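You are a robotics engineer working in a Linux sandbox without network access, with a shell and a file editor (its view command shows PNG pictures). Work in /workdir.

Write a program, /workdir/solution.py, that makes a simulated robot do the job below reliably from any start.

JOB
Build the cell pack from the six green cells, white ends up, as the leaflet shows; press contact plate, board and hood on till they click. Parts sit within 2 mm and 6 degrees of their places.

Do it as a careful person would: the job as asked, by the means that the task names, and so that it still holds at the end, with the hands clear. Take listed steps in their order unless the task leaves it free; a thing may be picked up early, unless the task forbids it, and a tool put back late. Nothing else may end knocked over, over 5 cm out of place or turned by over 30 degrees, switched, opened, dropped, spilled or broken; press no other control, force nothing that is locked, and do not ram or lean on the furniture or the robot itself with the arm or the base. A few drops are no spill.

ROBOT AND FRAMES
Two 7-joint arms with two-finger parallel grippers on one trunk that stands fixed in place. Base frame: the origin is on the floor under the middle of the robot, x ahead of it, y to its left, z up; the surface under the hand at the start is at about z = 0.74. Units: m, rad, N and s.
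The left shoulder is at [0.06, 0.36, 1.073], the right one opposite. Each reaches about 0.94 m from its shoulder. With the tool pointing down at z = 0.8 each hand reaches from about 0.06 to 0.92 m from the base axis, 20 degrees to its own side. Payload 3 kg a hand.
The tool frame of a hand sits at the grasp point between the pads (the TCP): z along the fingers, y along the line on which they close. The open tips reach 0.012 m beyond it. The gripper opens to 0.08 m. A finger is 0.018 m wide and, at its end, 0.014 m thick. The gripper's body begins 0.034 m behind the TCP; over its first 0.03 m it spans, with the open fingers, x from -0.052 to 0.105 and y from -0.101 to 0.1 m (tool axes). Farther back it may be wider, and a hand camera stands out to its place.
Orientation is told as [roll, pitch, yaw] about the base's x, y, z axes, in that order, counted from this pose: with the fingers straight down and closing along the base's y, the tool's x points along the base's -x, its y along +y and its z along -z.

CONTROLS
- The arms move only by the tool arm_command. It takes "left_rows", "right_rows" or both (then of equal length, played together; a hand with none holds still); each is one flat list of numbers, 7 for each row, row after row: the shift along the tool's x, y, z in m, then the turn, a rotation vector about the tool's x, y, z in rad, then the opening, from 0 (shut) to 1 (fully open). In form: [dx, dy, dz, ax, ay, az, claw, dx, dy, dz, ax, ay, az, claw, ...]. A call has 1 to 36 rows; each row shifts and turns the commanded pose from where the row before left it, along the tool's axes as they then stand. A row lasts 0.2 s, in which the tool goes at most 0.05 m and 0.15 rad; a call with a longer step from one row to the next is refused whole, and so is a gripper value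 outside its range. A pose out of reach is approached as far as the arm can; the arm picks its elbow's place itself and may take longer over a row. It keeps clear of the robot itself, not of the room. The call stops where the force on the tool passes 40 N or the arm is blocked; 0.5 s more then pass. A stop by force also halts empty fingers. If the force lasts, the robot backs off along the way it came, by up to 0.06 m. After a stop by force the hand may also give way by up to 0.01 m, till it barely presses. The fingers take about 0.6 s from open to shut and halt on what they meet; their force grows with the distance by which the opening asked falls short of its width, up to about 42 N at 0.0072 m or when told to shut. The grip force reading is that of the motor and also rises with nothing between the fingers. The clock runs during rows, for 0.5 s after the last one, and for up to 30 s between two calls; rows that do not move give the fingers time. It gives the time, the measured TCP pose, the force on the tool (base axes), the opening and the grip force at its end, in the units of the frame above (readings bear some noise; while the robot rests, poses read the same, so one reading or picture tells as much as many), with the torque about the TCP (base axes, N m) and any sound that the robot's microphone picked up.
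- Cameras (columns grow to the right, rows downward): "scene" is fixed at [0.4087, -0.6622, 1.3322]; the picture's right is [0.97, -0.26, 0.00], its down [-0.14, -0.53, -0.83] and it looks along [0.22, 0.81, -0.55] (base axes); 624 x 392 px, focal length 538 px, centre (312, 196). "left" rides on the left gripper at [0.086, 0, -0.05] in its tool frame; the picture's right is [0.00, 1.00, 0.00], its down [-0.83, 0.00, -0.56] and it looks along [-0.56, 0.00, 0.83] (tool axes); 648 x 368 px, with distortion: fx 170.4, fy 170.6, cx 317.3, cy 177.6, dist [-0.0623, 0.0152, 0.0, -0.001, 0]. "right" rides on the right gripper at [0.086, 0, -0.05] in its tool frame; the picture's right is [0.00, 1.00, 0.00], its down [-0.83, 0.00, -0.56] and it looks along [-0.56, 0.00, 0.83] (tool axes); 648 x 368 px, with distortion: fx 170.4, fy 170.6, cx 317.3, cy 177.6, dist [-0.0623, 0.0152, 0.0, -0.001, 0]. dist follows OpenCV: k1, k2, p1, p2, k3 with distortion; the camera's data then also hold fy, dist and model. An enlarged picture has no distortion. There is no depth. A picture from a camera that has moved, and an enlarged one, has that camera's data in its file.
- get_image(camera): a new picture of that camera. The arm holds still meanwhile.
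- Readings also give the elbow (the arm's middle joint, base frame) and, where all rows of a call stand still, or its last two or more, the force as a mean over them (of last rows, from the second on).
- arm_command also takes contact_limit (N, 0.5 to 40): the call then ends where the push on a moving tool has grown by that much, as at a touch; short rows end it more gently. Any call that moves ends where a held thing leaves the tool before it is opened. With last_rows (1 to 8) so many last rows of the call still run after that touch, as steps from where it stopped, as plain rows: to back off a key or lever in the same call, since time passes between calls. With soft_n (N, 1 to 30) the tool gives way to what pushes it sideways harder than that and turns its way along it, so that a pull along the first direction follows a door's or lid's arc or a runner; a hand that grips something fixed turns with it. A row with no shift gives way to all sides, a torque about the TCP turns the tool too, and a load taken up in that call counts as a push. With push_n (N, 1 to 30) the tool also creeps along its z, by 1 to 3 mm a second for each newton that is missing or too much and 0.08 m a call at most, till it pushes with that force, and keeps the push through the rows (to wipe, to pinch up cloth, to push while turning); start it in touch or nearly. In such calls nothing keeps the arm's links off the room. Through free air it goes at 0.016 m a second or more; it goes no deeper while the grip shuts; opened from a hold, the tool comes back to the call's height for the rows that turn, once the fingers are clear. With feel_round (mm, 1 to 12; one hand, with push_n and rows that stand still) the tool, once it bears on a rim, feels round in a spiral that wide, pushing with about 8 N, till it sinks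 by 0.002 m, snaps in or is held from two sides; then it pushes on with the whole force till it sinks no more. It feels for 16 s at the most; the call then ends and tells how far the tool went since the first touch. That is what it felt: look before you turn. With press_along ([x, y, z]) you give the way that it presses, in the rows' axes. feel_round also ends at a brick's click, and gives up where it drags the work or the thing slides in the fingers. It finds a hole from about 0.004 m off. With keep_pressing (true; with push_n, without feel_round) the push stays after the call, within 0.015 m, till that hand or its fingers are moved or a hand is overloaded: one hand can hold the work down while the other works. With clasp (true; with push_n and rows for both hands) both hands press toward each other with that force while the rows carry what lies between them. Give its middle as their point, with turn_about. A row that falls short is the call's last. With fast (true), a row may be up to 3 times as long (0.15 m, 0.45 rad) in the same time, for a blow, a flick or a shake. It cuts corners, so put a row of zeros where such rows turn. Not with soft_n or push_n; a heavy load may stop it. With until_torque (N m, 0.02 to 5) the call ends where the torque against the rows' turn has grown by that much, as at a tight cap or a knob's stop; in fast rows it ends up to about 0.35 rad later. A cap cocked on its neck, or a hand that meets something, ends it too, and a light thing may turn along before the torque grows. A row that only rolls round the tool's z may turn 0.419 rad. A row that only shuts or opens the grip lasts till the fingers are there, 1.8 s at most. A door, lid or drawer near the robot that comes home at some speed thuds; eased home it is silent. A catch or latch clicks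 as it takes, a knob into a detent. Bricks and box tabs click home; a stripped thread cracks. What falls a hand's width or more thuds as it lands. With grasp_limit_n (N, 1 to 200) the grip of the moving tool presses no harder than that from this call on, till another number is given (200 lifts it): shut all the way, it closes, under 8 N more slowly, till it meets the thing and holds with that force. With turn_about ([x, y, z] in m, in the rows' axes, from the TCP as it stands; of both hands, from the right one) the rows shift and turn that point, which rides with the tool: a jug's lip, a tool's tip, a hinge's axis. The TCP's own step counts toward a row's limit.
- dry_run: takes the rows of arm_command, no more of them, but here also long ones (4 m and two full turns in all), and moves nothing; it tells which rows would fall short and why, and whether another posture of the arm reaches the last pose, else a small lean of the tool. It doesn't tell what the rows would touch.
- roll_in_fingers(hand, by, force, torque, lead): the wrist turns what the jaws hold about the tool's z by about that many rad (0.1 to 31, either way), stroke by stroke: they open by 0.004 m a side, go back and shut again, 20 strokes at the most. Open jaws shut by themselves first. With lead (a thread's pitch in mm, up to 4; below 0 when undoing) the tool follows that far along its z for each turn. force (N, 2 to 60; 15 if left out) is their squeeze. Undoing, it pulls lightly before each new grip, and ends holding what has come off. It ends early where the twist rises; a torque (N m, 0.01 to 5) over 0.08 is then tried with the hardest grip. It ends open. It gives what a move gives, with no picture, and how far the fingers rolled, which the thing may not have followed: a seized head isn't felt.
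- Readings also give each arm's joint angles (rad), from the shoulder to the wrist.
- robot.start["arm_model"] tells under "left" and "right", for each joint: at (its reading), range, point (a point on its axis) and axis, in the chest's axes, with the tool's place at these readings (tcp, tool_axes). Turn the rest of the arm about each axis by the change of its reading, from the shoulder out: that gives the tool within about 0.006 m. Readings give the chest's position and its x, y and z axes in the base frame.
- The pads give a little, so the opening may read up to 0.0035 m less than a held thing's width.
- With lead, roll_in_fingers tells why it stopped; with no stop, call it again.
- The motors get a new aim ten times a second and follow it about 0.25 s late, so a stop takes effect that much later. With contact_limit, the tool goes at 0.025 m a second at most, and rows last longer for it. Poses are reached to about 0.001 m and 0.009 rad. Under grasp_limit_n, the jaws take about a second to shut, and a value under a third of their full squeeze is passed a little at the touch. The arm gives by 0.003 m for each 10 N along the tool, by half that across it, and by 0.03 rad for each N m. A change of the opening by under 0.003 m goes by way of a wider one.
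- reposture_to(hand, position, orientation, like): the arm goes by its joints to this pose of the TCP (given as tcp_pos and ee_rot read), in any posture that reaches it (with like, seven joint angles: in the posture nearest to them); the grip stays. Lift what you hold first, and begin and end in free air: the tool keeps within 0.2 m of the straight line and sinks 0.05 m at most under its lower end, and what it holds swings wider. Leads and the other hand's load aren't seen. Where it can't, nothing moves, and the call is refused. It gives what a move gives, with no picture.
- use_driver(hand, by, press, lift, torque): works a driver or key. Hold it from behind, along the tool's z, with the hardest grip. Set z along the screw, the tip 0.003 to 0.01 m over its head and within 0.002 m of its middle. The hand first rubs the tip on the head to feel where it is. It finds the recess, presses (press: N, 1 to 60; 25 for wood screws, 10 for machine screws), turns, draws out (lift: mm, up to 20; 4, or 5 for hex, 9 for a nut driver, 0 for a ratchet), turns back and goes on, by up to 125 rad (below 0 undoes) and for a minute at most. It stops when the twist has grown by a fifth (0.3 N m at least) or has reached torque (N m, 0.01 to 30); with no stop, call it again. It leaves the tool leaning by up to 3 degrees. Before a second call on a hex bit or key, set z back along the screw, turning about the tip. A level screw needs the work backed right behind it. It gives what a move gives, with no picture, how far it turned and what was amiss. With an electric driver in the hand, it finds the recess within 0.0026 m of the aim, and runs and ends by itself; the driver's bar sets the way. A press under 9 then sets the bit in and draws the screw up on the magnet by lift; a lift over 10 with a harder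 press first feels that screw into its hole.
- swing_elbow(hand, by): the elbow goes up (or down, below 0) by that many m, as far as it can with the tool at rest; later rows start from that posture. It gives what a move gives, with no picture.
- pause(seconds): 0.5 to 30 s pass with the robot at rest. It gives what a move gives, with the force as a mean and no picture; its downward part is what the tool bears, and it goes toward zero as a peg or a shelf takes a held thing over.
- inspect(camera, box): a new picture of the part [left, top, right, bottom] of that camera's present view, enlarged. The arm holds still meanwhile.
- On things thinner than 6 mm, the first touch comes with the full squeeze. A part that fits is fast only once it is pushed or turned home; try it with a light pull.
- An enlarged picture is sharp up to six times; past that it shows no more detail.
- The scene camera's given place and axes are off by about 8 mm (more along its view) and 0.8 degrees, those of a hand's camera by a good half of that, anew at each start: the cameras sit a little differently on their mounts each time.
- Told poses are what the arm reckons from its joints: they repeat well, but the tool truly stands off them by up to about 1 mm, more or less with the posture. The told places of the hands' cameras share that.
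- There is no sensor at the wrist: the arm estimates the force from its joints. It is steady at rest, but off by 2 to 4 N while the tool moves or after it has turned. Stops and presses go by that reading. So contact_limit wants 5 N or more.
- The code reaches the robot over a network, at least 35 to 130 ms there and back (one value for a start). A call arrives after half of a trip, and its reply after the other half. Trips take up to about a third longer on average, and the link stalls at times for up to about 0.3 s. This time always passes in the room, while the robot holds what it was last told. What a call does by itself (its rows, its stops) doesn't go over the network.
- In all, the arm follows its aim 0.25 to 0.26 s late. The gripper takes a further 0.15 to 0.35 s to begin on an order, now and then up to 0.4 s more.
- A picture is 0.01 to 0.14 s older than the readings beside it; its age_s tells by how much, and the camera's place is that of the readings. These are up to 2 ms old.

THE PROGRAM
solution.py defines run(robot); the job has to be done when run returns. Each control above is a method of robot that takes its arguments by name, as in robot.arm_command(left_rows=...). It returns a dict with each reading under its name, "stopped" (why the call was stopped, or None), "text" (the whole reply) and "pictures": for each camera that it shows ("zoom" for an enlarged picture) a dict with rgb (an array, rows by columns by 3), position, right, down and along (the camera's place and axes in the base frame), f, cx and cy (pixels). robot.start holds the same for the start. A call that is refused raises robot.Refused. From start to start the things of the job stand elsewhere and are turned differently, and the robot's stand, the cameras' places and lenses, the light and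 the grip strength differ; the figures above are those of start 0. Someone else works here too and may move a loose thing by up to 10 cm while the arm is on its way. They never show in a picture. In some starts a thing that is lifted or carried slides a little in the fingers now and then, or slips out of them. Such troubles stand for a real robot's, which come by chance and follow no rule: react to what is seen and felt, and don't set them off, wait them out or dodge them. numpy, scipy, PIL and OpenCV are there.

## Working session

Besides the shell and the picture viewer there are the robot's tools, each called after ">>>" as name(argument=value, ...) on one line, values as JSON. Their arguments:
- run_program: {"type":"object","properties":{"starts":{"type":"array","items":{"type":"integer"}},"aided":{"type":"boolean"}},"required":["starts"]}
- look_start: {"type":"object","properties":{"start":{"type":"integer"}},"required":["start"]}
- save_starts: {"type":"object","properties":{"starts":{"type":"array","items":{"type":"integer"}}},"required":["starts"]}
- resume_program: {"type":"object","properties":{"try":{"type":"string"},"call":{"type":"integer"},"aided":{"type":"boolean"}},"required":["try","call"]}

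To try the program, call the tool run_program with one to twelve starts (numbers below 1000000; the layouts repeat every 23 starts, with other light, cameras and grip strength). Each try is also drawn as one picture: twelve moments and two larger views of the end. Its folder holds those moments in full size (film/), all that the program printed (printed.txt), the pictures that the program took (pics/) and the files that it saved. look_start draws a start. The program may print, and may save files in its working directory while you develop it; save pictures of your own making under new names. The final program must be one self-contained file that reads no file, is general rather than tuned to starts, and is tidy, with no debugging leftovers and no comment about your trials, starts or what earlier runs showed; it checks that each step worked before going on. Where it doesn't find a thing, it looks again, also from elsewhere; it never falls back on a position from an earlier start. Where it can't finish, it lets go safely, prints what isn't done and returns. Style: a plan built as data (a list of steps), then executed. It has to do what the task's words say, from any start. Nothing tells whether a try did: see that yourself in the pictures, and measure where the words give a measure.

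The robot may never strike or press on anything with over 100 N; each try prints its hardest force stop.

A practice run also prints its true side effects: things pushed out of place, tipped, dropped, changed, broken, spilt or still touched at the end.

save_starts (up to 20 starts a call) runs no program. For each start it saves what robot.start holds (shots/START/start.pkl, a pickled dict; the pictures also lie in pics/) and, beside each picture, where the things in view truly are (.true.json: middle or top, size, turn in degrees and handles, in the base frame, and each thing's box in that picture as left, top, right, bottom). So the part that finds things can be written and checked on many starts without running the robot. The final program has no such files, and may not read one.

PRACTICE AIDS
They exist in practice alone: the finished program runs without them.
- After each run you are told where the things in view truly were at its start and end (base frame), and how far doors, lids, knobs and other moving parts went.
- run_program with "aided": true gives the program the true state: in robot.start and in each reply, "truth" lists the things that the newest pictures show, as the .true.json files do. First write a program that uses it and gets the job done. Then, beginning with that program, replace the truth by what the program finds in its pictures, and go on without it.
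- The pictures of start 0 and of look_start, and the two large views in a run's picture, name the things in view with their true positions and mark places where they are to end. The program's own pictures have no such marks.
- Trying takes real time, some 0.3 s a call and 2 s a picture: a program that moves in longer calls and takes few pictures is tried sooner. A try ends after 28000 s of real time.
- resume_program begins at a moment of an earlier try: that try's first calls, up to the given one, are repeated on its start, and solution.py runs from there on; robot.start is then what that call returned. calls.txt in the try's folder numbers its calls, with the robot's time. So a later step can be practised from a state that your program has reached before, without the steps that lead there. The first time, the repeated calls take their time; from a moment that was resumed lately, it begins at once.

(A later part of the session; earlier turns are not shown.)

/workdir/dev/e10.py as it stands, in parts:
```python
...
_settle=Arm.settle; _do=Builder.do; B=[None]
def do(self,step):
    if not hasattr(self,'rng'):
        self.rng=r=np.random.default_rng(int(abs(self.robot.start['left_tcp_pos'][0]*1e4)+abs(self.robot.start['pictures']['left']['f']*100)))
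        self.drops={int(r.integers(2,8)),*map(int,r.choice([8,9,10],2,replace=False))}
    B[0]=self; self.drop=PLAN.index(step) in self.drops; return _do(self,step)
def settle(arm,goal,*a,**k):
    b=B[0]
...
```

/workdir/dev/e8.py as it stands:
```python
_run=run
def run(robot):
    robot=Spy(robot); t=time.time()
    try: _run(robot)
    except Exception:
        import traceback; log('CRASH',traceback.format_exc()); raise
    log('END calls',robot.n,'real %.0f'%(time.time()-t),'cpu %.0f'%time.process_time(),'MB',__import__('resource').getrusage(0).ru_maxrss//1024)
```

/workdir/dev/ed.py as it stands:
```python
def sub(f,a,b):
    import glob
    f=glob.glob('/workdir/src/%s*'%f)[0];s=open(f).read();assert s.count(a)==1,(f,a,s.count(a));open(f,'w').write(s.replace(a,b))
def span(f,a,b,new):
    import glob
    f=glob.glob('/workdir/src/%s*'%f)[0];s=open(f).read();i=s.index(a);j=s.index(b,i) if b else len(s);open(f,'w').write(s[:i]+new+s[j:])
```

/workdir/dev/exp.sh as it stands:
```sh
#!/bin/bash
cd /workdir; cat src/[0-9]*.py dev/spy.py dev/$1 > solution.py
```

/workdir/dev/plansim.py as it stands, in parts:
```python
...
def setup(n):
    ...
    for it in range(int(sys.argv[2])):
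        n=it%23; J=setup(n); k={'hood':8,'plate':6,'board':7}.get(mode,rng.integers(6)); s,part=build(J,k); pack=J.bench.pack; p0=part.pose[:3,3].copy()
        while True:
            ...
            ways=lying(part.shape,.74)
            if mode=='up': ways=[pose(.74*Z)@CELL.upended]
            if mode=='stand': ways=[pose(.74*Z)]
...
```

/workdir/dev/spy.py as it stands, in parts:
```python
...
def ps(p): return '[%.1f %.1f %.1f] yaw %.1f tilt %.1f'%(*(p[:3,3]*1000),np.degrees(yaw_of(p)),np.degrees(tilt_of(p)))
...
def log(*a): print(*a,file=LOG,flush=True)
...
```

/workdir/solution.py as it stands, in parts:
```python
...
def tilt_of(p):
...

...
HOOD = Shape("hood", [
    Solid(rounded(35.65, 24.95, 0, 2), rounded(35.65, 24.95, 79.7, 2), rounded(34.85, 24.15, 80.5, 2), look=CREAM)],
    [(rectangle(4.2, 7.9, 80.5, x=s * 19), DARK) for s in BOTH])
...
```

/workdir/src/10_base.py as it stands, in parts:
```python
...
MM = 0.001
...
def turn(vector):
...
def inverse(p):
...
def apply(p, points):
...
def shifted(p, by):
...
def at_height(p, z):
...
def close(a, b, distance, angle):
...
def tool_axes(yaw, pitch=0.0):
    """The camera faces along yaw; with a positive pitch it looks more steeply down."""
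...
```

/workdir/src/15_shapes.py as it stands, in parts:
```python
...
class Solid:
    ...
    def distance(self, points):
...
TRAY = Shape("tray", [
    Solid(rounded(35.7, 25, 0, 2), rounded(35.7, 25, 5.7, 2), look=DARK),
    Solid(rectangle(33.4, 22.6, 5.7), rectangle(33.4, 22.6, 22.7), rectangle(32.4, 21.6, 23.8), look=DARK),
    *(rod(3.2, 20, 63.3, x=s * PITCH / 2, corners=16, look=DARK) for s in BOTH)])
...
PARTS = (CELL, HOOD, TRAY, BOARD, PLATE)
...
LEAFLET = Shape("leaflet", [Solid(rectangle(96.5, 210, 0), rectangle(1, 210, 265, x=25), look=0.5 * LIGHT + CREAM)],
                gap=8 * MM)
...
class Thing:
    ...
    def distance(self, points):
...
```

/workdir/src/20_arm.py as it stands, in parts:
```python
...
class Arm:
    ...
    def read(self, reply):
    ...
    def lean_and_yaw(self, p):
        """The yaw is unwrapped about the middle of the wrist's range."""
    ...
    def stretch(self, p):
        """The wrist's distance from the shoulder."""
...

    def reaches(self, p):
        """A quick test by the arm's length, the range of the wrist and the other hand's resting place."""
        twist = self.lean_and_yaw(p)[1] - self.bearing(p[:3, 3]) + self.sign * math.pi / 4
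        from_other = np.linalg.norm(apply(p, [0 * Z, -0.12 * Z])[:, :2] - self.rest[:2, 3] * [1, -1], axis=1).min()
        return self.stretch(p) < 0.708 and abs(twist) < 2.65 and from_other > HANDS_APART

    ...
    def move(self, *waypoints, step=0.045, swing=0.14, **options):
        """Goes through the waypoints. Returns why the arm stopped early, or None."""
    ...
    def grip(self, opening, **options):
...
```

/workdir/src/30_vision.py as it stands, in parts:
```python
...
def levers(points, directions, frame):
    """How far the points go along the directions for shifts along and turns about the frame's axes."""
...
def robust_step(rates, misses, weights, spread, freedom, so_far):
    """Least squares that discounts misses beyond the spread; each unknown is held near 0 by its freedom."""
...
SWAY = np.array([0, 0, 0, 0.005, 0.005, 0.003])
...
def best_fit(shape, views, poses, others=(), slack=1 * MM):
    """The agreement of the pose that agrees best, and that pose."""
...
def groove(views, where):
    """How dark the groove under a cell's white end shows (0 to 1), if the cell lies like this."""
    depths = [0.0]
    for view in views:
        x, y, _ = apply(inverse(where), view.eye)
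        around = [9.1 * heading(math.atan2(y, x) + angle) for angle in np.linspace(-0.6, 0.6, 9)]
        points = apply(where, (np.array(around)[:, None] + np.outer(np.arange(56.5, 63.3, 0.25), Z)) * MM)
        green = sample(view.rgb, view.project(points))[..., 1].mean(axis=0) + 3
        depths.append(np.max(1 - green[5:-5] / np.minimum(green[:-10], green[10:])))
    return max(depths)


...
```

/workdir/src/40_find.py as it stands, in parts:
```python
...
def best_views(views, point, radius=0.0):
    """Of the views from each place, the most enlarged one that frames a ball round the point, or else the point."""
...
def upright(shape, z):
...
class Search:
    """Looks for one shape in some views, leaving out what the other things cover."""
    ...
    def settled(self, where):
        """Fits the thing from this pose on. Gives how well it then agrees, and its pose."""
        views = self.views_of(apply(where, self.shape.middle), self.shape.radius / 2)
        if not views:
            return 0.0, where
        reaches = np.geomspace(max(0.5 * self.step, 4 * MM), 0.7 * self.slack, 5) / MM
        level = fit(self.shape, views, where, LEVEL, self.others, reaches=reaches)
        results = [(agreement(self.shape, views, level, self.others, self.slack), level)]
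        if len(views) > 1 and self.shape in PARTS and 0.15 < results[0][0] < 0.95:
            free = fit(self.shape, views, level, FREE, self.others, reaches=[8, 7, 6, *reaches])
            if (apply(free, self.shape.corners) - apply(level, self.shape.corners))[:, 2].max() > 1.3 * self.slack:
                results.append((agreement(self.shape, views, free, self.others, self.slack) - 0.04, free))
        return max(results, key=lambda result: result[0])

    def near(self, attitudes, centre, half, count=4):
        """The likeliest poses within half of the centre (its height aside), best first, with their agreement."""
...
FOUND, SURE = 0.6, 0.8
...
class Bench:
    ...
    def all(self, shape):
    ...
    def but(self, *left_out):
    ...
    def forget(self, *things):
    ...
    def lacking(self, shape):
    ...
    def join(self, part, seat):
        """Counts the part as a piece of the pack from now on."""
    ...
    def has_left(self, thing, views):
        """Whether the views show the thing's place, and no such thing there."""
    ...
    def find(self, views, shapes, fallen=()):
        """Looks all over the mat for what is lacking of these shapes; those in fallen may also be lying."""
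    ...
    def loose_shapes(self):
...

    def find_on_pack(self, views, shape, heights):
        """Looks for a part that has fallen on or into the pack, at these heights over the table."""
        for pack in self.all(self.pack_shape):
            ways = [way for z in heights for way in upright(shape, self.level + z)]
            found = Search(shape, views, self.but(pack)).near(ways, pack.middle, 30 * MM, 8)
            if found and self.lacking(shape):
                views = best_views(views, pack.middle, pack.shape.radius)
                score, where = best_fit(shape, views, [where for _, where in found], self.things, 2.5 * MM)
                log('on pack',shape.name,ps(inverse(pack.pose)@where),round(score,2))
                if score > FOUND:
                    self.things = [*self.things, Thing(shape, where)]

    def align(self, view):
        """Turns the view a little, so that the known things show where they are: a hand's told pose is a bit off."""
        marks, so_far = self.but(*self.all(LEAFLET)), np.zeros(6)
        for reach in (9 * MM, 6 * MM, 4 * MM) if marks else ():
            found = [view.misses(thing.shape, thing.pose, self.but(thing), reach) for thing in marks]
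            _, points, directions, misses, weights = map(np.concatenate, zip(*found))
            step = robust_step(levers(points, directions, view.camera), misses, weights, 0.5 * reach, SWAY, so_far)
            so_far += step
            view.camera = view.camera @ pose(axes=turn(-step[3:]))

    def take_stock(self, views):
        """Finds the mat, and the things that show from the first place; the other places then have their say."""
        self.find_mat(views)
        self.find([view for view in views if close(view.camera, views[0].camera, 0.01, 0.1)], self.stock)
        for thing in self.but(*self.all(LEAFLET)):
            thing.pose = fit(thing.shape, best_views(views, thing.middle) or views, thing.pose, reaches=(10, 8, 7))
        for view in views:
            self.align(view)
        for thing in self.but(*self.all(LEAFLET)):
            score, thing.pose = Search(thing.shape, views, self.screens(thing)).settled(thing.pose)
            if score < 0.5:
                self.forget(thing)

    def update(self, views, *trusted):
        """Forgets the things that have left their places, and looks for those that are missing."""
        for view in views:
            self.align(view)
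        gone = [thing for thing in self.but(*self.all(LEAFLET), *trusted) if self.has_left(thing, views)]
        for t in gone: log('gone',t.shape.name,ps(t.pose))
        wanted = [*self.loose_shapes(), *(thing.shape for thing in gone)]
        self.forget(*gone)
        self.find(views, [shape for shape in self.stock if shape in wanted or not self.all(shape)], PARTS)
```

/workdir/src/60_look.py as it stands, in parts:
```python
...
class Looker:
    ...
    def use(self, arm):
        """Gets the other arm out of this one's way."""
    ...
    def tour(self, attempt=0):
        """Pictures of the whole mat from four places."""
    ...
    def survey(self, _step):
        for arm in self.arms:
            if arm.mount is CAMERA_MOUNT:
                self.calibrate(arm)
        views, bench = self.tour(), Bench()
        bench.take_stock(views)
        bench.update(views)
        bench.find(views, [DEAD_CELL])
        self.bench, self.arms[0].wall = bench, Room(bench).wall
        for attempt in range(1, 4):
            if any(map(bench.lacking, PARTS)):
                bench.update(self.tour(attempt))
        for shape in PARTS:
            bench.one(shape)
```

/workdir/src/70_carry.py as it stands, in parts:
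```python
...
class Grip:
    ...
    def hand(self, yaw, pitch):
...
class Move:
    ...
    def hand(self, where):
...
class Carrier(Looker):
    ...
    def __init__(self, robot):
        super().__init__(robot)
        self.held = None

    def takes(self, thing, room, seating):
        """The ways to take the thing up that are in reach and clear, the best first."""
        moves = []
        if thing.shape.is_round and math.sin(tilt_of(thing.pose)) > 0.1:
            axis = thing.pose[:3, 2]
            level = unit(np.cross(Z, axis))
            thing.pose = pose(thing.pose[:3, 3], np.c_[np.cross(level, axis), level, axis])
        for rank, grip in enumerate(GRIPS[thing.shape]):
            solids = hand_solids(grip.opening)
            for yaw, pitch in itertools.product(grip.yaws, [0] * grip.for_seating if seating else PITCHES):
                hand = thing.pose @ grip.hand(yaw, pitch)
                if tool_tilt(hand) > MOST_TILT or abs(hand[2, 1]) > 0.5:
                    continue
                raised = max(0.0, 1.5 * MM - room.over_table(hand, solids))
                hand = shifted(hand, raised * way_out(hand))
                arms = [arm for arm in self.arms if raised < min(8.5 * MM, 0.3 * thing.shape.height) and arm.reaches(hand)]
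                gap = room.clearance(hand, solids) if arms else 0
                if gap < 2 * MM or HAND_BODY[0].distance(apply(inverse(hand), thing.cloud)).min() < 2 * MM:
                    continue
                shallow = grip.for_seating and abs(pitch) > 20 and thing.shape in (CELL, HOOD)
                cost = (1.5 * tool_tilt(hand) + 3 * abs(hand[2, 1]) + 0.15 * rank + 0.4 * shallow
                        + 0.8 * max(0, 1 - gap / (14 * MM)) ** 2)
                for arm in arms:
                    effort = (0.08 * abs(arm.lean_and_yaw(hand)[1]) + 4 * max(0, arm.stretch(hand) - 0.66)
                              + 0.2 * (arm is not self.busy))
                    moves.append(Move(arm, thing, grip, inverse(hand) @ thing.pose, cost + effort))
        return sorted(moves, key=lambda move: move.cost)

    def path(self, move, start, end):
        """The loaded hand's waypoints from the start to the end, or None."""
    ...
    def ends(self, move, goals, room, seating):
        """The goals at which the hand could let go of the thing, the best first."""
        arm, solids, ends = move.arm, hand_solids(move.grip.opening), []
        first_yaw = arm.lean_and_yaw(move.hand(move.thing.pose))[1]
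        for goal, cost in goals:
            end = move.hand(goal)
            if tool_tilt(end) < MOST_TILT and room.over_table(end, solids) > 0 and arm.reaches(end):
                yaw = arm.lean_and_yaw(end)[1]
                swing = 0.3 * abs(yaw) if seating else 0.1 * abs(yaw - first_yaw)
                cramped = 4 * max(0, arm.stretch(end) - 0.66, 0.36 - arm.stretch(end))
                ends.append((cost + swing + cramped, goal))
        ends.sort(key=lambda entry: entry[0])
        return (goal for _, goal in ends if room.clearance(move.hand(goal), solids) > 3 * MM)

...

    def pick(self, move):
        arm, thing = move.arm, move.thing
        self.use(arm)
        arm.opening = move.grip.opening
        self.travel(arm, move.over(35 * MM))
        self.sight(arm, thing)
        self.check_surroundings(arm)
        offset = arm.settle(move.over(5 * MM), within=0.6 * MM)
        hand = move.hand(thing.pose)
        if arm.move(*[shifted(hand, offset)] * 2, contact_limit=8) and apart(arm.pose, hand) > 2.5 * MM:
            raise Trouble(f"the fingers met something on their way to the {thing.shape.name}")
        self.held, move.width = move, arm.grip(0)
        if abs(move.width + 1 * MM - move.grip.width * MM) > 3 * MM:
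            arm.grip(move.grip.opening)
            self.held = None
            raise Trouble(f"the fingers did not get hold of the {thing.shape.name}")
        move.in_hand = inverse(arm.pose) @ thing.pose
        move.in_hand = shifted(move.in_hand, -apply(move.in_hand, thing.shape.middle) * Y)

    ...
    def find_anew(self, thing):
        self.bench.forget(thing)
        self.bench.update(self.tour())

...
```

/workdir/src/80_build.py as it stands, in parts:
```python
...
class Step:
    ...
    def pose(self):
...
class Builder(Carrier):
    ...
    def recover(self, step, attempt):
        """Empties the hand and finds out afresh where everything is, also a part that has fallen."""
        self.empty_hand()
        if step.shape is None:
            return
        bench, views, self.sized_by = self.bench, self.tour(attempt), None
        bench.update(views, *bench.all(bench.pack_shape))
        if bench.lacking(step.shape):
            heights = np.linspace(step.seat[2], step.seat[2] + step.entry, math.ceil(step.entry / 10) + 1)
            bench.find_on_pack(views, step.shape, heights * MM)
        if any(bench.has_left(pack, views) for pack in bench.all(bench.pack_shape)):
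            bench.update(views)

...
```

```bash
cd /workdir && python3 - <<'E'
import sys; sys.path.insert(0,'dev')
from ed import *
sub('70','''        self.held = None

    def takes(''','''        self.held, self.missed = None, []

    def takes(''')
sub('70','''                        + 0.8 * max(0, 1 - gap / (14 * MM)) ** 2)
                for arm in arms:
                    effort = (0.08 * abs(arm.lean_and_yaw(hand)[1]) + 4 * max(0, arm.stretch(hand) - 0.66)
                              + 0.2 * (arm is not self.busy))
''','''                        + 0.8 * max(0, 1 - gap / (14 * MM)) ** 2
                        + 0.5 * sum(close(hand, missed, 25 * MM, 0.4) for missed in self.missed))
                for arm in arms:
                    effort = 0.08 * abs(arm.lean_and_yaw(hand)[1]) + arm.strain(hand) + 0.2 * (arm is not self.busy)
''')
sub('70','''                cramped = 4 * max(0, arm.stretch(end) - 0.66, 0.36 - arm.stretch(end))
                ends.append((cost + swing + cramped, goal))
''','''                ends.append((cost + swing + arm.strain(end), goal))
''')
sub('20','''    def reaches(self, p):''','''    def strain(self, p):
        """A cost for poses in which the arm is nearly straight or tightly folded."""
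        return 4 * max(0, abs(self.stretch(p) - 0.51) - 0.15)

    def reaches(self, p):''')
sub('70','''        arm, thing = move.arm, move.thing
        self.use(arm)
        arm.opening = move.grip.opening
''','''        arm, thing = move.arm, move.thing
        self.missed.append(move.hand(thing.pose))
        self.use(arm)
        arm.opening = move.grip.opening
''')
sub('70','''    def pick(self, move):
''','''    def pick(self, move):
        """Takes hold of the thing. A grasp that fails stays on the list of misses, so that another gets its turn."""
''')
sub('70','''        move.in_hand = inverse(arm.pose) @ thing.pose
        move.in_hand = shifted(''','''        self.missed.pop()
        move.in_hand = inverse(arm.pose) @ thing.pose
        move.in_hand = shifted(''')
# no fit that sinks into the table
sub('40','''            if (apply(free, self.shape.corners) - apply(level, self.shape.corners))[:, 2].max() > 1.3 * self.slack:
''','''            before, after = (apply(p, self.shape.corners)[:, 2] for p in (level, free))
            if (after - before).max() > 1.3 * self.slack and after.min() > before.min() - 3 * MM - self.slack:
''')
E
cat > dev/r2.py <<'E'
__name__='x'
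exec(open('/workdir/dev/plansim.py').read())
J=setup(13); arm=J.arms[0]
goal=pose([.3115,.2847,.81],tool_axes(np.radians(-146.1),np.radians(35.3)))
for p in (arm.rest,goal,at_height(goal,.885),at_height(goal,.757)): print(round(arm.stretch(p),3))
E
python3 dev/r2.py
```

```text
0.252
0.155
0.124
0.19
```

```bash
cd /workdir && python3 - <<'E'
import sys; sys.path.insert(0,'dev')
from ed import *
span('40','    def update(self',None,'''    def update(self, views):
        """Forgets the things that have left their places, with what lay on them, and looks for those missing."""
        gone = [thing for thing in self.but(*self.all(LEAFLET)) if self.has_left(thing, views)]
        gone += [thing for thing in self.but(*gone) if any(other.distance(thing.cloud) < 0 for other in gone)]
        for t in gone: log('gone',t.shape.name,ps(t.pose))
        wanted, packs = [*self.loose_shapes(), *(thing.shape for thing in gone)], self.all(self.pack_shape)
        self.forget(*gone)
        self.find(views, [shape for shape in self.stock if shape in wanted or not self.all(shape)], PARTS)
        if self.pack_shape is not TRAY and self.lacking(self.pack_shape):
            # A pack that shows nowhere else may just be covered by a part that fell on it.
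            self.things = [*self.things, *packs]
''')
span('40','    def find_on_pack(','    def align(','''    def find_on_pack(self, views, shape, heights):
        """Looks for a lacking part that has fallen on or into the pack, at these heights over the table."""
        for pack in self.all(self.pack_shape) if self.lacking(shape) else ():
            ways = [way for z in heights for way in upright(shape, self.level + z)]
            found = Search(shape, views, self.but(pack)).near(ways, pack.middle, 30 * MM, 8)
            if found:
                views = best_views(views, pack.middle, pack.shape.radius)
                score, where = best_fit(shape, views, [where for _, where in found], self.things, 2.5 * MM)
                log('on pack',shape.name,ps(inverse(pack.pose)@where),round(score,2))
                if score > FOUND:
                    self.things = [*self.things, Thing(shape, where)]

''')
span('80','        bench, views, self.sized_by = self.bench, self.tour(attempt), None','    def do(self','''        views, self.sized_by = self.tour(attempt), None
        heights = np.linspace(step.seat[2], step.seat[2] + step.entry, math.ceil(step.entry / 10) + 1)
        self.bench.find_on_pack(views, step.shape, heights * MM)
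        self.bench.update(views)

''')
E
grep -n "align" src/*.py
```

```text
src/40_find.py:206:    def align(self, view):
src/40_find.py:223:            self.align(view)
```

```bash
cd /workdir && python3 - <<'E'
import sys; sys.path.insert(0,'dev')
from ed import *
span('40','    def align(','    def take_stock(','''    def aligned(self, views):
        """Turns each view a little, so that the known things show where they are: a hand's told pose is a bit off."""
        marks = self.but(*self.all(LEAFLET))
        for view in views if marks else ():
            so_far = np.zeros(6)
            for reach in (9 * MM, 6 * MM, 4 * MM):
                found = [view.misses(thing.shape, thing.pose, self.but(thing), reach) for thing in marks]
                _, points, directions, misses, weights = map(np.concatenate, zip(*found))
                step = robust_step(levers(points, directions, view.camera), misses, weights, 0.5 * reach, SWAY, so_far)
                so_far += step
                view.camera = view.camera @ pose(axes=turn(-step[3:]))
        return views

''')
sub('40','''        for view in views:
            self.align(view)
''','''        views = self.aligned(views)
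''')
sub('60','        bench.update(views)\n','        bench.update(bench.aligned(views))\n')
sub('60','bench.update(self.tour(attempt))','bench.update(bench.aligned(self.tour(attempt)))')
sub('70','self.bench.update(self.tour())','self.bench.update(self.bench.aligned(self.tour()))')
sub('80','views, self.sized_by = self.tour(attempt), None','views, self.sized_by = self.bench.aligned(self.tour(attempt)), None')
E
sed -i "s/if mode=='up': ways=\[pose(.74\*Z)@CELL.upended\]/if mode in('up','hoodup'): ways=turned(pose(.74*Z)@part.shape.upended,range(0,360,20))/; s/k={'hood':8,/k={'hood':8,'hoodup':8,/" dev/plansim.py
(timeout 280 python3 dev/plansim.py hoodup 23 & timeout 280 python3 dev/plansim.py hood 23; wait); (timeout 280 python3 dev/plansim.py way 46 & timeout 280 python3 dev/plansim.py pack 46; wait)
```

```text
hood {1: 12, 2: 11} 4.3 s each
hoodup {2: 22, 3: 1} 12.1 s each
pack {1: 18, 2: 28} 2.1 s each
way {1: 18, 2: 27, 3: 1} 2.9 s each
```

```bash
cd /workdir && cat >> dev/e10.py <<'E'
_up=is_upended; FLIP=[None]
def is_upended(shape,views,where):
    r=_up(shape,views,where)
    if shape is HOOD:
        if FLIP[0] is None: FLIP[0]=B[0].rng.random()<0.5
        if FLIP[0] and 1<tilt_of(where)<2: return _up(shape,views,where@HOOD.upended)
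        if r and tilt_of(where)<1: FLIP[0]=False
    return r
E
sed -i 's/\*map(int,r.choice(\[8,9,10\],2,replace=False))}/*map(int,r.choice([8,9,10],2,replace=False)),10}/' dev/e10.py
cat src/[0-9]*.py dev/spy.py dev/e10.py dev/e8.py > solution.py; cat > dev/res.py <<'E'
# res.py NNN : how each try of a run ended, by its log
import sys,glob,re
for f in sorted(glob.glob('/workdir/runs/%s_start*/log.txt'%sys.argv[1])):
    L=open(f).read().split('\n'); print(f.split('/')[-2],sum(l.startswith('TROUBLE') for l in L),'troubles;',[l for l in L if l.startswith('STEP')][-1],[l for l in L if l.startswith(('END','CRASH'))])
E
```

```text
(no output)
```

>>> run_program(starts=[4,9,13,14,16,19])

```text
start 4: the program ran to its end; ended at 738 s after 486 calls; force stops 0; side effects: none; picture: runs/025_start4/film.png
truly, at the start (base frame, m): cell tray middle [0.759, 0.022, 0.772], turned -23.0 degrees; green cell middle [0.759, 0.133, 0.773], turned 3.0 degrees; green cell middle [0.592, -0.026, 0.773], turned 9.0 degrees; green cell middle [0.599, 0.122, 0.773], turned 142.0 degrees; green cell middle [0.731, 0.374, 0.773], turned -40.0 degrees; green cell middle [0.562, 0.08, 0.773], turned -129.0 degrees; green cell middle [0.511, 0.167, 0.773], turned 33.0 degrees; contact plate middle [0.659, -0.077, 0.746], turned -100.0 degrees; usb board middle [0.669, 0.027, 0.746], turned 118.0 degrees; case hood middle [0.691, -0.287, 0.78], turned -123.0 degrees; dead cell middle [0.686, 0.322, 0.778], turned -90.0 degrees; cell stand middle [0.71, 0.25, 0.749], turned -90.0 degrees; board rest middle [0.76, -0.075, 0.747], turned -90.0 degrees; dead cell middle [0.734, 0.226, 0.778], turned -90.0 degrees
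truly, at the end (base frame, m): cell tray middle [0.448, -0.018, 0.772], turned -92.0 degrees; green cell middle [0.437, -0.039, 0.779], turned 32.0 degrees; green cell middle [0.46, 0.003, 0.779], turned 7.0 degrees; green cell middle [0.438, 0.004, 0.779], turned 142.0 degrees; green cell middle [0.437, -0.018, 0.779], turned -40.0 degrees; green cell middle [0.459, -0.018, 0.779], turned -131.0 degrees; green cell middle [0.458, -0.04, 0.779], turned 32.0 degrees; contact plate middle [0.448, -0.018, 0.81], turned 88.0 degrees; usb board middle [0.448, -0.018, 0.82], turned 88.0 degrees; case hood middle [0.448, -0.018, 0.786], turned -92.0 degrees; dead cell middle [0.686, 0.322, 0.778], turned -90.0 degrees; battery cover middle [0.7, -0.436, 0.755], turned -90.0 degrees; cell stand middle [0.71, 0.25, 0.749], turned -90.0 degrees; dead cell middle [0.734, 0.226, 0.778], turned -90.0 degrees; wide parts rest middle [0.7, -0.52, 0.746], turned -90.0 degrees; circuit board middle [0.7, -0.52, 0.755], turned -90.0 degrees
put cell 5 into the tray: test drop
press the contact plate on: test drop
press the contact plate on: the right hand stopped: the held thing left the tool
press the contact plate on: the contact plate is not where it was
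press the hood on: test drop
The cell pack is built.

start 9: the program ran to its end; ended at 956 s after 619 calls; force stops 0; side effects: none; picture: runs/025_start9/film.png
truly, at the start (base frame, m): cell tray middle [0.793, -0.116, 0.772], turned 162.0 degrees; green cell middle [0.764, 0.208, 0.773], turned -139.0 degrees; green cell middle [0.719, 0.17, 0.773], turned 15.0 degrees; green cell middle [0.731, 0.47, 0.773], turned 29.0 degrees; green cell middle [0.874, 0.425, 0.773], turned -83.0 degrees; green cell middle [0.756, 0.114, 0.773], turned -159.0 degrees; green cell middle [0.646, 0.26, 0.773], turned 19.0 degrees; contact plate middle [0.69, -0.115, 0.746], turned -121.0 degrees; usb board middle [0.669, 0.018, 0.746], turned 21.0 degrees; case hood middle [0.638, 0.178, 0.78], turned 11.0 degrees; dead cell middle [0.736, 0.422, 0.778], turned -90.0 degrees; dead cell middle [0.784, 0.326, 0.778], turned -90.0 degrees; cell stand middle [0.76, 0.35, 0.749], turned -90.0 degrees; board rest middle [0.81, 0.025, 0.747], turned -90.0 degrees; battery cover middle [0.75, -0.336, 0.755], turned -90.0 degrees; wide parts rest middle [0.75, -0.42, 0.746], turned -90.0 degrees
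truly, at the end (base frame, m): cell tray middle [0.481, 0.006, 0.772], turned 91.0 degrees; green cell middle [0.47, 0.005, 0.779], turned 119.0 degrees; green cell middle [0.491, 0.027, 0.779], turned 16.0 degrees; green cell middle [0.492, -0.015, 0.779], turned 78.0 degrees; green cell middle [0.47, 0.027, 0.779], turned -81.0 degrees; green cell middle [0.492, 0.006, 0.779], turned -162.0 degrees; green cell middle [0.471, -0.016, 0.779], turned 72.0 degrees; contact plate middle [0.481, 0.006, 0.81], turned 92.0 degrees; usb board middle [0.481, 0.006, 0.82], turned 92.0 degrees; case hood middle [0.481, 0.006, 0.786], turned -89.0 degrees; dead cell middle [0.736, 0.422, 0.778], turned -90.0 degrees; battery cover middle [0.75, -0.336, 0.755], turned -90.0 degrees; cell stand middle [0.76, 0.35, 0.749], turned -90.0 degrees; circuit board middle [0.75, -0.42, 0.755], turned -90.0 degrees; wide parts rest middle [0.75, -0.42, 0.746], turned -90.0 degrees; dead cell middle [0.784, 0.326, 0.778], turned -90.0 degrees
put cell 3 into the tray: the left hand stopped: the held thing left the tool
put cell 3 into the tray: test drop
put cell 6 into the tray: the left hand stopped: the held thing left the tool
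press the contact plate on: the right hand stopped: the held thing left the tool
press the contact plate on: test drop
press the contact plate on: the left hand stopped: the held thing left the tool
press the board on: the right hand stopped: the held thing left the tool
press the hood on: test drop
The cell pack is built.

start 13: the program ran to its end; ended at 897 s after 583 calls; force stops 0; side effects: none; picture: runs/025_start13/film.png
truly, at the start (base frame, m): cell tray middle [0.676, -0.169, 0.772], turned -85.0 degrees; green cell middle [0.641, 0.059, 0.773], turned 84.0 degrees; green cell middle [0.696, 0.195, 0.773], turned -15.0 degrees; green cell middle [0.738, 0.175, 0.773], turned 16.0 degrees; green cell middle [0.616, 0.411, 0.773], turned -2.0 degrees; green cell middle [0.762, 0.538, 0.773], turned -69.0 degrees; green cell middle [0.51, 0.227, 0.773], turned -102.0 degrees; contact plate middle [0.611, 0.152, 0.746], turned 123.0 degrees; usb board middle [0.661, -0.016, 0.746], turned 146.0 degrees; case hood middle [0.754, -0.082, 0.78], turned -178.0 degrees; battery cover middle [0.7, -0.336, 0.755], turned -90.0 degrees; dead cell middle [0.686, 0.422, 0.778], turned -90.0 degrees; circuit board middle [0.7, -0.42, 0.755], turned -90.0 degrees; wide parts rest middle [0.7, -0.42, 0.746], turned -90.0 degrees; dead cell middle [0.734, 0.326, 0.778], turned -90.0 degrees; cell stand middle [0.71, 0.35, 0.749], turned -90.0 degrees
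truly, at the end (base frame, m): cell tray middle [0.49, 0.004, 0.772], turned -92.0 degrees; green cell middle [0.501, 0.025, 0.779], turned 77.0 degrees; green cell middle [0.5, -0.018, 0.779], turned -17.0 degrees; green cell middle [0.479, -0.017, 0.779], turned 100.0 degrees; green cell middle [0.48, 0.026, 0.779], turned -8.0 degrees; green cell middle [0.479, 0.004, 0.779], turned -148.0 degrees; green cell middle [0.5, 0.004, 0.779], turned -128.0 degrees; contact plate middle [0.49, 0.004, 0.81], turned 88.0 degrees; usb board middle [0.49, 0.004, 0.82], turned 88.0 degrees; case hood middle [0.49, 0.004, 0.786], turned -92.0 degrees; dead cell middle [0.686, 0.422, 0.778], turned -90.0 degrees; battery cover middle [0.7, -0.336, 0.755], turned -90.0 degrees; circuit board middle [0.7, -0.42, 0.755], turned -90.0 degrees; cell stand middle [0.71, 0.35, 0.749], turned -90.0 degrees; wide parts rest middle [0.7, -0.42, 0.746], turned -90.0 degrees; dead cell middle [0.734, 0.326, 0.778], turned -90.0 degrees
put cell 1 into the tray: the right hand stopped: the held thing left the tool
put cell 2 into the tray: a cell nearby seems to have moved
put cell 4 into the tray: test drop
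put cell 6 into the tray: no loose cell is in sight
press the board on: test drop
press the hood on: test drop
press the hood on: the hood is the other way round
press the hood on: the hood is the other way round
The cell pack is built.

start 14: the program ran to its end; ended at 641 s after 413 calls; force stops 0; side effects: cp cell3 on the floor; picture: runs/025_start14/film.png
truly, at the start (base frame, m): cell tray middle [0.575, 0.1, 0.772], turned 18.0 degrees; green cell middle [0.534, 0.329, 0.773], turned 70.0 degrees; green cell middle [0.689, 0.179, 0.773], turned 112.0 degrees; green cell middle [0.77, 0.099, 0.773], turned -125.0 degrees; green cell middle [0.682, 0.466, 0.773], turned 33.0 degrees; green cell middle [0.538, 0.394, 0.773], turned 63.0 degrees; green cell middle [0.718, 0.125, 0.773], turned 48.0 degrees; contact plate middle [0.582, 0.219, 0.746], turned 104.0 degrees; usb board middle [0.551, 0.184, 0.755], turned -114.0 degrees; case hood middle [0.716, -0.15, 0.78], turned -71.0 degrees; dead cell middle [0.686, 0.372, 0.778], turned -90.0 degrees; cell stand middle [0.71, 0.3, 0.749], turned -90.0 degrees; dead cell middle [0.734, 0.276, 0.778], turned -90.0 degrees; board rest middle [0.76, -0.025, 0.747], turned -90.0 degrees
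truly, at the end (base frame, m): cell tray middle [0.487, 0.008, 0.772], turned 91.0 degrees; green cell middle [0.476, 0.008, 0.779], turned 117.0 degrees; green cell middle [0.497, 0.009, 0.779], turned 103.0 degrees; green cell middle [0.498, -0.013, 0.779], turned -124.0 degrees; green cell middle [0.301, 0.199, 0.009], turned -103.0 degrees; green cell middle [0.476, 0.029, 0.779], turned 64.0 degrees; green cell middle [0.497, 0.03, 0.779], turned 57.0 degrees; contact plate middle [0.582, 0.219, 0.746], turned 104.0 degrees; usb board middle [0.551, 0.184, 0.755], turned -114.0 degrees; case hood middle [0.716, -0.15, 0.78], turned -71.0 degrees; dead cell middle [0.686, 0.372, 0.778], turned -90.0 degrees; battery cover middle [0.7, -0.386, 0.755], turned -90.0 degrees; cell stand middle [0.71, 0.3, 0.749], turned -90.0 degrees; dead cell middle [0.734, 0.276, 0.778], turned -90.0 degrees; circuit board middle [0.7, -0.47, 0.755], turned -90.0 degrees; wide parts rest middle [0.7, -0.47, 0.746], turned -90.0 degrees
put cell 1 into the tray: the left hand stopped: the held thing left the tool
put cell 4 into the tray: the left hand stopped: the held thing left the tool
put cell 5 into the tray: test drop
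put cell 6 into the tray: no loose cell is in sight
put cell 6 into the tray: no loose cell is in sight
put cell 6 into the tray: no loose cell is in sight
put cell 6 into the tray: no loose cell is in sight
put cell 6 into the tray: no loose cell is in sight
put cell 6 into the tray: no loose cell is in sight
put cell 6 into the tray: no loose cell is in sight
put cell 6 into the tray: no loose cell is in sight
put cell 6 into the tray: no loose cell is in sight
put cell 6 into the tray: no loose cell is in sight
Not done: put cell 6 into the tray
Not done: press the contact plate on
Not done: press the board on
Not done: press the hood on

start 16: the program ran to its end; ended at 881 s after 479 calls; force stops 0; side effects: none; picture: runs/025_start16/film.png
truly, at the start (base frame, m): cell tray middle [0.595, 0.365, 0.772], turned -2.0 degrees; green cell middle [0.756, 0.171, 0.773], turned 102.0 degrees; green cell middle [0.656, 0.121, 0.773], turned 51.0 degrees; green cell middle [0.826, 0.318, 0.773], turned 82.0 degrees; green cell middle [0.666, 0.384, 0.773], turned 89.0 degrees; green cell middle [0.701, 0.126, 0.773], turned -111.0 degrees; green cell middle [0.838, 0.153, 0.773], turned -161.0 degrees; contact plate middle [0.758, -0.162, 0.746], turned 47.0 degrees; usb board middle [0.663, 0.241, 0.746], turned -150.0 degrees; case hood middle [0.661, -0.084, 0.78], turned -19.0 degrees; dead cell middle [0.736, 0.422, 0.778], turned -90.0 degrees; cell stand middle [0.76, 0.35, 0.749], turned -90.0 degrees; dead cell middle [0.784, 0.326, 0.778], turned -90.0 degrees
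truly, at the end (base frame, m): cell tray middle [0.479, 0.0, 0.772], turned -92.0 degrees; green cell middle [0.489, -0.021, 0.779], turned 99.0 degrees; green cell middle [0.491, 0.022, 0.779], turned 50.0 degrees; green cell middle [0.468, 0.0, 0.779], turned 77.0 degrees; green cell middle [0.469, 0.022, 0.779], turned 85.0 degrees; green cell middle [0.49, 0.0, 0.779], turned -113.0 degrees; green cell middle [0.468, -0.021, 0.779], turned -163.0 degrees; contact plate middle [0.479, 0.0, 0.81], turned -92.0 degrees; usb board middle [0.479, 0.0, 0.82], turned -92.0 degrees; case hood middle [0.499, -0.001, 0.838], turned 87.0 degrees; dead cell middle [0.736, 0.422, 0.778], turned -90.0 degrees; battery cover middle [0.75, -0.336, 0.755], turned -90.0 degrees; circuit board middle [0.75, -0.42, 0.755], turned -90.0 degrees; wide parts rest middle [0.75, -0.42, 0.746], turned -90.0 degrees; cell stand middle [0.76, 0.35, 0.749], turned -90.0 degrees; dead cell middle [0.784, 0.326, 0.778], turned -90.0 degrees
put cell 4 into the tray: test drop
press the contact plate on: test drop
press the board on: test drop
press the hood on: test drop
press the hood on: no loose hood is in sight
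press the hood on: no loose hood is in sight
press the hood on: the hood is not where it was
press the hood on: no loose hood is in sight
press the hood on: no loose hood is in sight
press the hood on: no loose hood is in sight
press the hood on: no loose hood is in sight
press the hood on: no loose hood is in sight
press the hood on: no loose hood is in sight
Not done: press the hood on

start 19: the program ran to its end; ended at 996 s after 512 calls; force stops 0; side effects: none; picture: runs/025_start19/film.png
truly, at the start (base frame, m): cell tray middle [0.807, 0.091, 0.772], turned 106.0 degrees; green cell middle [0.888, 0.208, 0.773], turned -149.0 degrees; green cell middle [0.802, 0.02, 0.773], turned 1.0 degrees; green cell middle [0.629, 0.19, 0.773], turned 96.0 degrees; green cell middle [0.649, 0.304, 0.773], turned -100.0 degrees; green cell middle [0.646, 0.092, 0.773], turned 105.0 degrees; green cell middle [0.627, 0.25, 0.773], turned -162.0 degrees; contact plate middle [0.717, 0.043, 0.746], turned 48.0 degrees; usb board middle [0.788, -0.192, 0.746], turned 86.0 degrees; case hood middle [0.69, -0.191, 0.78], turned 53.0 degrees; battery cover middle [0.8, -0.386, 0.755], turned -90.0 degrees; wide parts rest middle [0.8, -0.47, 0.746], turned -90.0 degrees; circuit board middle [0.8, -0.47, 0.755], turned -90.0 degrees; dead cell middle [0.786, 0.372, 0.778], turned -90.0 degrees; board rest middle [0.86, -0.025, 0.747], turned -90.0 degrees; dead cell middle [0.834, 0.276, 0.778], turned -90.0 degrees
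truly, at the end (base frame, m): cell tray middle [0.49, -0.007, 0.772], turned 91.0 degrees; green cell middle [0.48, -0.028, 0.779], turned -147.0 degrees; green cell middle [0.48, -0.007, 0.779], turned 3.0 degrees; green cell middle [0.501, -0.007, 0.779], turned 108.0 degrees; green cell middle [0.479, 0.014, 0.779], turned -101.0 degrees; green cell middle [0.501, 0.014, 0.779], turned 103.0 degrees; green cell middle [0.501, -0.029, 0.779], turned -161.0 degrees; contact plate middle [0.49, -0.007, 0.81], turned -89.0 degrees; usb board middle [0.49, -0.007, 0.82], turned -89.0 degrees; case hood middle [0.49, 0.015, 0.833], turned 91.0 degrees; dead cell middle [0.786, 0.372, 0.778], turned -90.0 degrees
put cell 2 into the tray: test drop
press the contact plate on: test drop
press the hood on: test drop
press the hood on: no loose hood is in sight
press the hood on: no hand can get at the hood
press the hood on: no loose hood is in sight
press the hood on: no hand can get at the hood
press the hood on: no hand can get at the hood
press the hood on: no hand can get at the hood
press the hood on: no hand can get at the hood
press the hood on: no hand can get at the hood
press the hood on: no hand can get at the hood
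Not done: press the hood on
```

```bash
cd /workdir; cat > dev/slips2.py <<'E'
# natural slip-outs: which part, in which call after the grasp, how long after it, how high
import glob,re,collections
C=collections.Counter(); out=[]
for f in sorted(glob.glob('/workdir/runs/0*_start*/log.txt')):
    if int(f.split('/')[-2][:3])<18: continue
    part=None; held=False; prev=None
    for l in open(f):
        m=re.match(r'sight (?:hidden )?(cell|tray|contact|board|hood)',l)
        if m: part=m[1]
        m=re.match(r'  #(\d+) (\S+) ([lr]) n(\d+) \[\s*(\S+)\s+(\S+)\s+(\S+?)\s*\] .* w (\S+) (\S+) (.*)',l)
        if not m: continue
        t,n,x,y,z,w,g=float(m[2]),int(m[4]),*map(float,m.groups()[4:9])
        if not held and g>10 and w>0.005 and n==1: held=True; t0=t; k=0; p0=(x,y,z); C[part]+=1; continue
        if held:
            k+=1
            if 'left the tool' in m[10]:
                row=re.search(r'row (\d+)',m[10]); out.append((part,k,round(t-t0,1),row and int(row[1]),n,round(z-p0[2]),round(((x-p0[0])**2+(y-p0[1])**2)**.5))); held=False
            elif g<3: held=False
print(C)
for p in C: print(p,len([o for o in out if o[0]==p]),' '.join('k%d,%.1fs,r%s/%d,h%d,d%d'%o[1:] for o in sorted(out,key=lambda o:o[2]) if o[0]==p))
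E
python3 dev/slips2.py
```

```text
Counter({'cell': 508, 'hood': 118, 'board': 85, 'contact': 75, 'tray': 60})
tray 2 k1,3.6s,r13/13,h12,d160 k1,3.9s,r14/14,h12,d199
cell 49 k1,1.9s,r6/6,h12,d0 k1,2.2s,r7/27,h12,d66 k1,2.2s,r7/25,h12,d71 k1,2.3s,r8/24,h13,d49 k1,2.3s,r8/16,h13,d62 k1,2.4s,r7/36,h32,d53 k1,2.4s,r8/19,h11,d57 k1,2.4s,r7/28,h12,d39 k1,2.5s,r7/36,h12,d47 k1,2.5s,r7/33,h12,d34 k1,2.6s,r10/16,h15,d99 k1,2.6s,r8/28,h62,d47 k1,2.7s,r9/30,h20,d94 k1,2.7s,r7/31,h13,d62 k1,2.8s,r10/26,h13,d100 k1,2.8s,r9/23,h11,d98 k1,2.8s,r11/22,h47,d19 k1,2.8s,r10/16,h18,d91 k1,2.8s,r8/30,h12,d65 k1,2.9s,r8/26,h88,d59 k1,3.0s,r10/26,h12,d98 k1,3.0s,r8/36,h33,d59 k1,3.1s,r12/22,h12,d122 k1,3.1s,r8/36,h12,d50 k1,3.1s,r8/36,h30,d63 k1,3.3s,r11/21,h12,d96 k1,3.6s,r13/22,h12,d129 k1,3.6s,r10/33,h20,d77 k1,4.0s,r16/20,h43,d204 k1,4.1s,r16/16,h76,d162 k1,4.2s,r11/36,h14,d88 k1,4.2s,r18/27,h43,d74 k1,4.4s,r18/22,h57,d74 k1,4.5s,r14/36,h32,d131 k1,4.7s,r17/30,h12,d241 k1,5.0s,r20/36,h14,d247 k1,5.0s,r20/24,h74,d225 k1,5.0s,r19/19,h83,d149 k1,5.2s,r20/31,h11,d304 k1,5.4s,r22/29,h35,d289 k1,5.6s,r24/30,h63,d277 k1,5.6s,r24/25,h92,d239 k1,6.1s,r23/36,h11,d288 k1,6.6s,r26/26,h42,d114 k1,6.7s,r28/32,h66,d336 k1,7.7s,r31/36,h12,d440 k1,8.1s,r35/36,h57,d479 k1,8.5s,r33/36,h11,d442 k1,8.8s,r36/36,h90,d536
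contact 5 k1,2.4s,r7/18,h12,d55 k1,3.1s,r12/21,h13,d129 k1,4.2s,r18/19,h14,d10 k1,6.7s,r26/27,h92,d275 k1,7.0s,r26/26,h11,d200
hood 4 k1,4.3s,r15/26,h36,d82 k1,7.3s,r26/26,h102,d326 k1,9.1s,r34/34,h102,d406 k1,9.1s,r32/33,h99,d169
board 4 k1,2.2s,r7/18,h23,d50 k1,2.6s,r10/15,h26,d103 k1,4.6s,r16/23,h31,d116 k1,6.9s,r25/28,h85,d304
```

```bash
cd /workdir && F='^STEP\|^INJECT\|^found\|^on pack\|^gone\|^TROUBLE\|^examine\|^marking'; grep "$F" runs/025_start13/log.txt | awk '/^STEP put cell 4/{f=1} f' | cut -c1-150; echo; grep "$F\|^sight con\|^plan con" runs/025_start4/log.txt | awk '/^STEP press the con/{f=1} /^STEP press the board/{f=0} f' | cut -c1-150
```

```text
STEP put cell 4 into the tray 0
INJECT cell [-18.5 4.1 82.7] yaw 90.2 tilt 0.1 [13. -4.  0.]
TROUBLE test drop
STEP put cell 4 into the tray 1
on pack cell [-20.2 11.6 5.9] yaw 91.0 tilt 0.0 0.55
STEP put cell 5 into the tray 0
STEP put cell 6 into the tray 0
TROUBLE no loose cell is in sight
STEP put cell 6 into the tray 1
on pack cell [7.6 -11.5 6.2] yaw 91.6 tilt 0.0 0.4
found cell [401.0 24.5 749.7] yaw 0.4 tilt 83.9 0.96
examine cell [401.0 24.5 749.7] yaw 0.4 tilt 83.9 -> [465.2 24.5 756.6] yaw 0.8 tilt 96.1 0.94
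STEP press the contact plate on 0
marking 1.00 0.50
examine contact plate [611.6 152.0 740.0] yaw 123.2 tilt 0.0 -> [611.0 153.2 740.0] yaw 123.2 tilt 0.0 0.92
marking 1.00 0.50
STEP press the board on 0
examine board [660.7 -16.4 740.0] yaw 146.6 tilt 0.0 -> [660.6 -14.7 740.0] yaw 146.2 tilt 0.0 1.0
examine board [628.6 78.1 739.8] yaw 150.0 tilt 0.0 -> [630.2 78.2 739.8] yaw 149.5 tilt 0.0 1.0
INJECT board [-0.5 -0.0 87.0] yaw -179.9 tilt 0.3 [0. 0. 0.]
TROUBLE test drop
STEP press the board on 1
on pack board [1.5 -0.8 75.1] yaw -179.7 tilt 0.0 0.62
STEP press the hood on 0
marking 1.00 0.50
INJECT hood [14.4 -3.5 97.0] yaw 179.9 tilt 0.2 [ -3. -14.   0.]
TROUBLE test drop
STEP press the hood on 1
on pack hood [-3.6 -1.4 5.2] yaw -179.1 tilt 0.0 0.42
found hood [489.0 -120.4 775.6] yaw -86.6 tilt 90.0 0.7
marking 0.19 0.50
examine hood [489.0 -120.4 775.6] yaw -86.6 tilt 90.0 -> [488.5 -201.0 785.0] yaw -90.0 tilt 91.3 0.65
marking 0.50 0.50
marking 0.00 0.50
TROUBLE the hood is the other way round
STEP press the hood on 2
gone hood [650.3 -46.7 820.5] yaw 87.0 tilt 180.0
found hood [650.2 -1.7 775.6] yaw -91.0 tilt 90.0 0.8
marking 0.50 0.59
examine hood [650.2 -1.7 775.6] yaw -91.0 tilt 90.0 -> [647.8 -80.1 775.6] yaw -90.8 tilt 90.0 0.87
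marking 0.21 0.50
TROUBLE the hood is the other way round
STEP press the hood on 3
marking 0.01 0.50
examine hood [648.9 0.2 775.6] yaw -90.3 tilt 90.0 -> [649.2 -81.9 775.6] yaw -90.6 tilt 90.0 0.95
marking 0.50 0.50
marking 1.00 0.50

STEP press the contact plate on 0
marking 1.00 0.50
examine contact plate [657.4 -76.8 740.0] yaw 80.4 tilt 0.0 -> [658.0 -76.6 740.0] yaw 80.5 tilt 0.0 1.0
plan contact plate right 1.5 45.2 from [658.0 -76.6 753.5] yaw 80.5 tilt 0.0 to [446.4 -18.6 835.9] yaw 88.0 tilt 0.0 cost 0.11 gap 26.6
sight contact plate [658.1 -76.2 740.0] yaw 80.4 tilt 0.0 d [0.07 0.4 ] -0.04 1.0 263
marking 1.00 0.50
INJECT contact plate [0.1 -0.5 82.8] yaw -179.9 tilt 0.1 [-0. -0.  0.]
TROUBLE test drop
STEP press the contact plate on 1
TROUBLE the right hand stopped: the held thing left the tool
STEP press the contact plate on 2
on pack contact plate [-17.5 -3.0 62.7] yaw -160.2 tilt 0.0 0.39
found contact plate [339.2 -43.8 752.3] yaw -136.6 tilt 180.0 1.0
marking 0.50 0.36
examine contact plate [339.2 -43.8 752.3] yaw -136.6 tilt 180.0 -> [338.8 -43.2 752.4] yaw -136.8 tilt 180.0 0.93
plan contact plate left 2 45.2 from [322.8 -58.2 756.6] yaw -136.8 tilt 50.0 to [574.8 -127.7 793.0] yaw -120.0 tilt 52.0 cost 2.00 gap 30.0
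sight contact plate [339.7 -43.5 752.4] yaw -136.8 tilt 180.0 d [ 0.87 -0.35] 0.06 1.0 112
marking 0.50 0.02
found contact plate [583.5 -112.4 740.0] yaw 59.9 tilt 0.0 0.95
marking 1.00 0.50
examine contact plate [583.5 -112.4 740.0] yaw 59.9 tilt 0.0 -> [583.8 -112.1 740.0] yaw 60.0 tilt 0.0 1.0
plan contact plate right 1.5 45.2 from [583.8 -112.1 753.5] yaw 60.0 tilt 0.0 to [446.1 -19.1 836.5] yaw 88.1 tilt 0.0 cost 0.08 gap 30.0
sight contact plate [589.8 -106.5 740.0] yaw 70.9 tilt 0.0 d [6.01 5.59] 10.97 0.04 263
TROUBLE the contact plate is not where it was
STEP press the contact plate on 3
on pack contact plate [-9.3 -6.4 62.7] yaw 89.1 tilt 0.0 0.39
found contact plate [628.3 -139.3 740.0] yaw 59.9 tilt 0.0 0.98
marking 1.00 0.50
examine contact plate [628.3 -139.3 740.0] yaw 59.9 tilt 0.0 -> [628.7 -138.8 740.0] yaw 60.0 tilt 0.0 1.0
plan contact plate right 1.5 45.2 from [628.7 -138.8 753.5] yaw 60.0 tilt 0.0 to [445.7 -18.9 836.5] yaw 88.0 tilt 0.0 cost 0.08 gap 30.0
sight contact plate [628.6 -139.3 740.0] yaw 60.0 tilt 0.0 d [-0.07 -0.47] -0.01 1.0 263
marking 1.00 0.50
```

```bash
cd /workdir && bash dev/exp.sh e8.py; du -sh runs; df -h /workdir | tail -1
```

```text
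6.3G	runs
/dev/vda        252G  7.7G   74G  10% /
```

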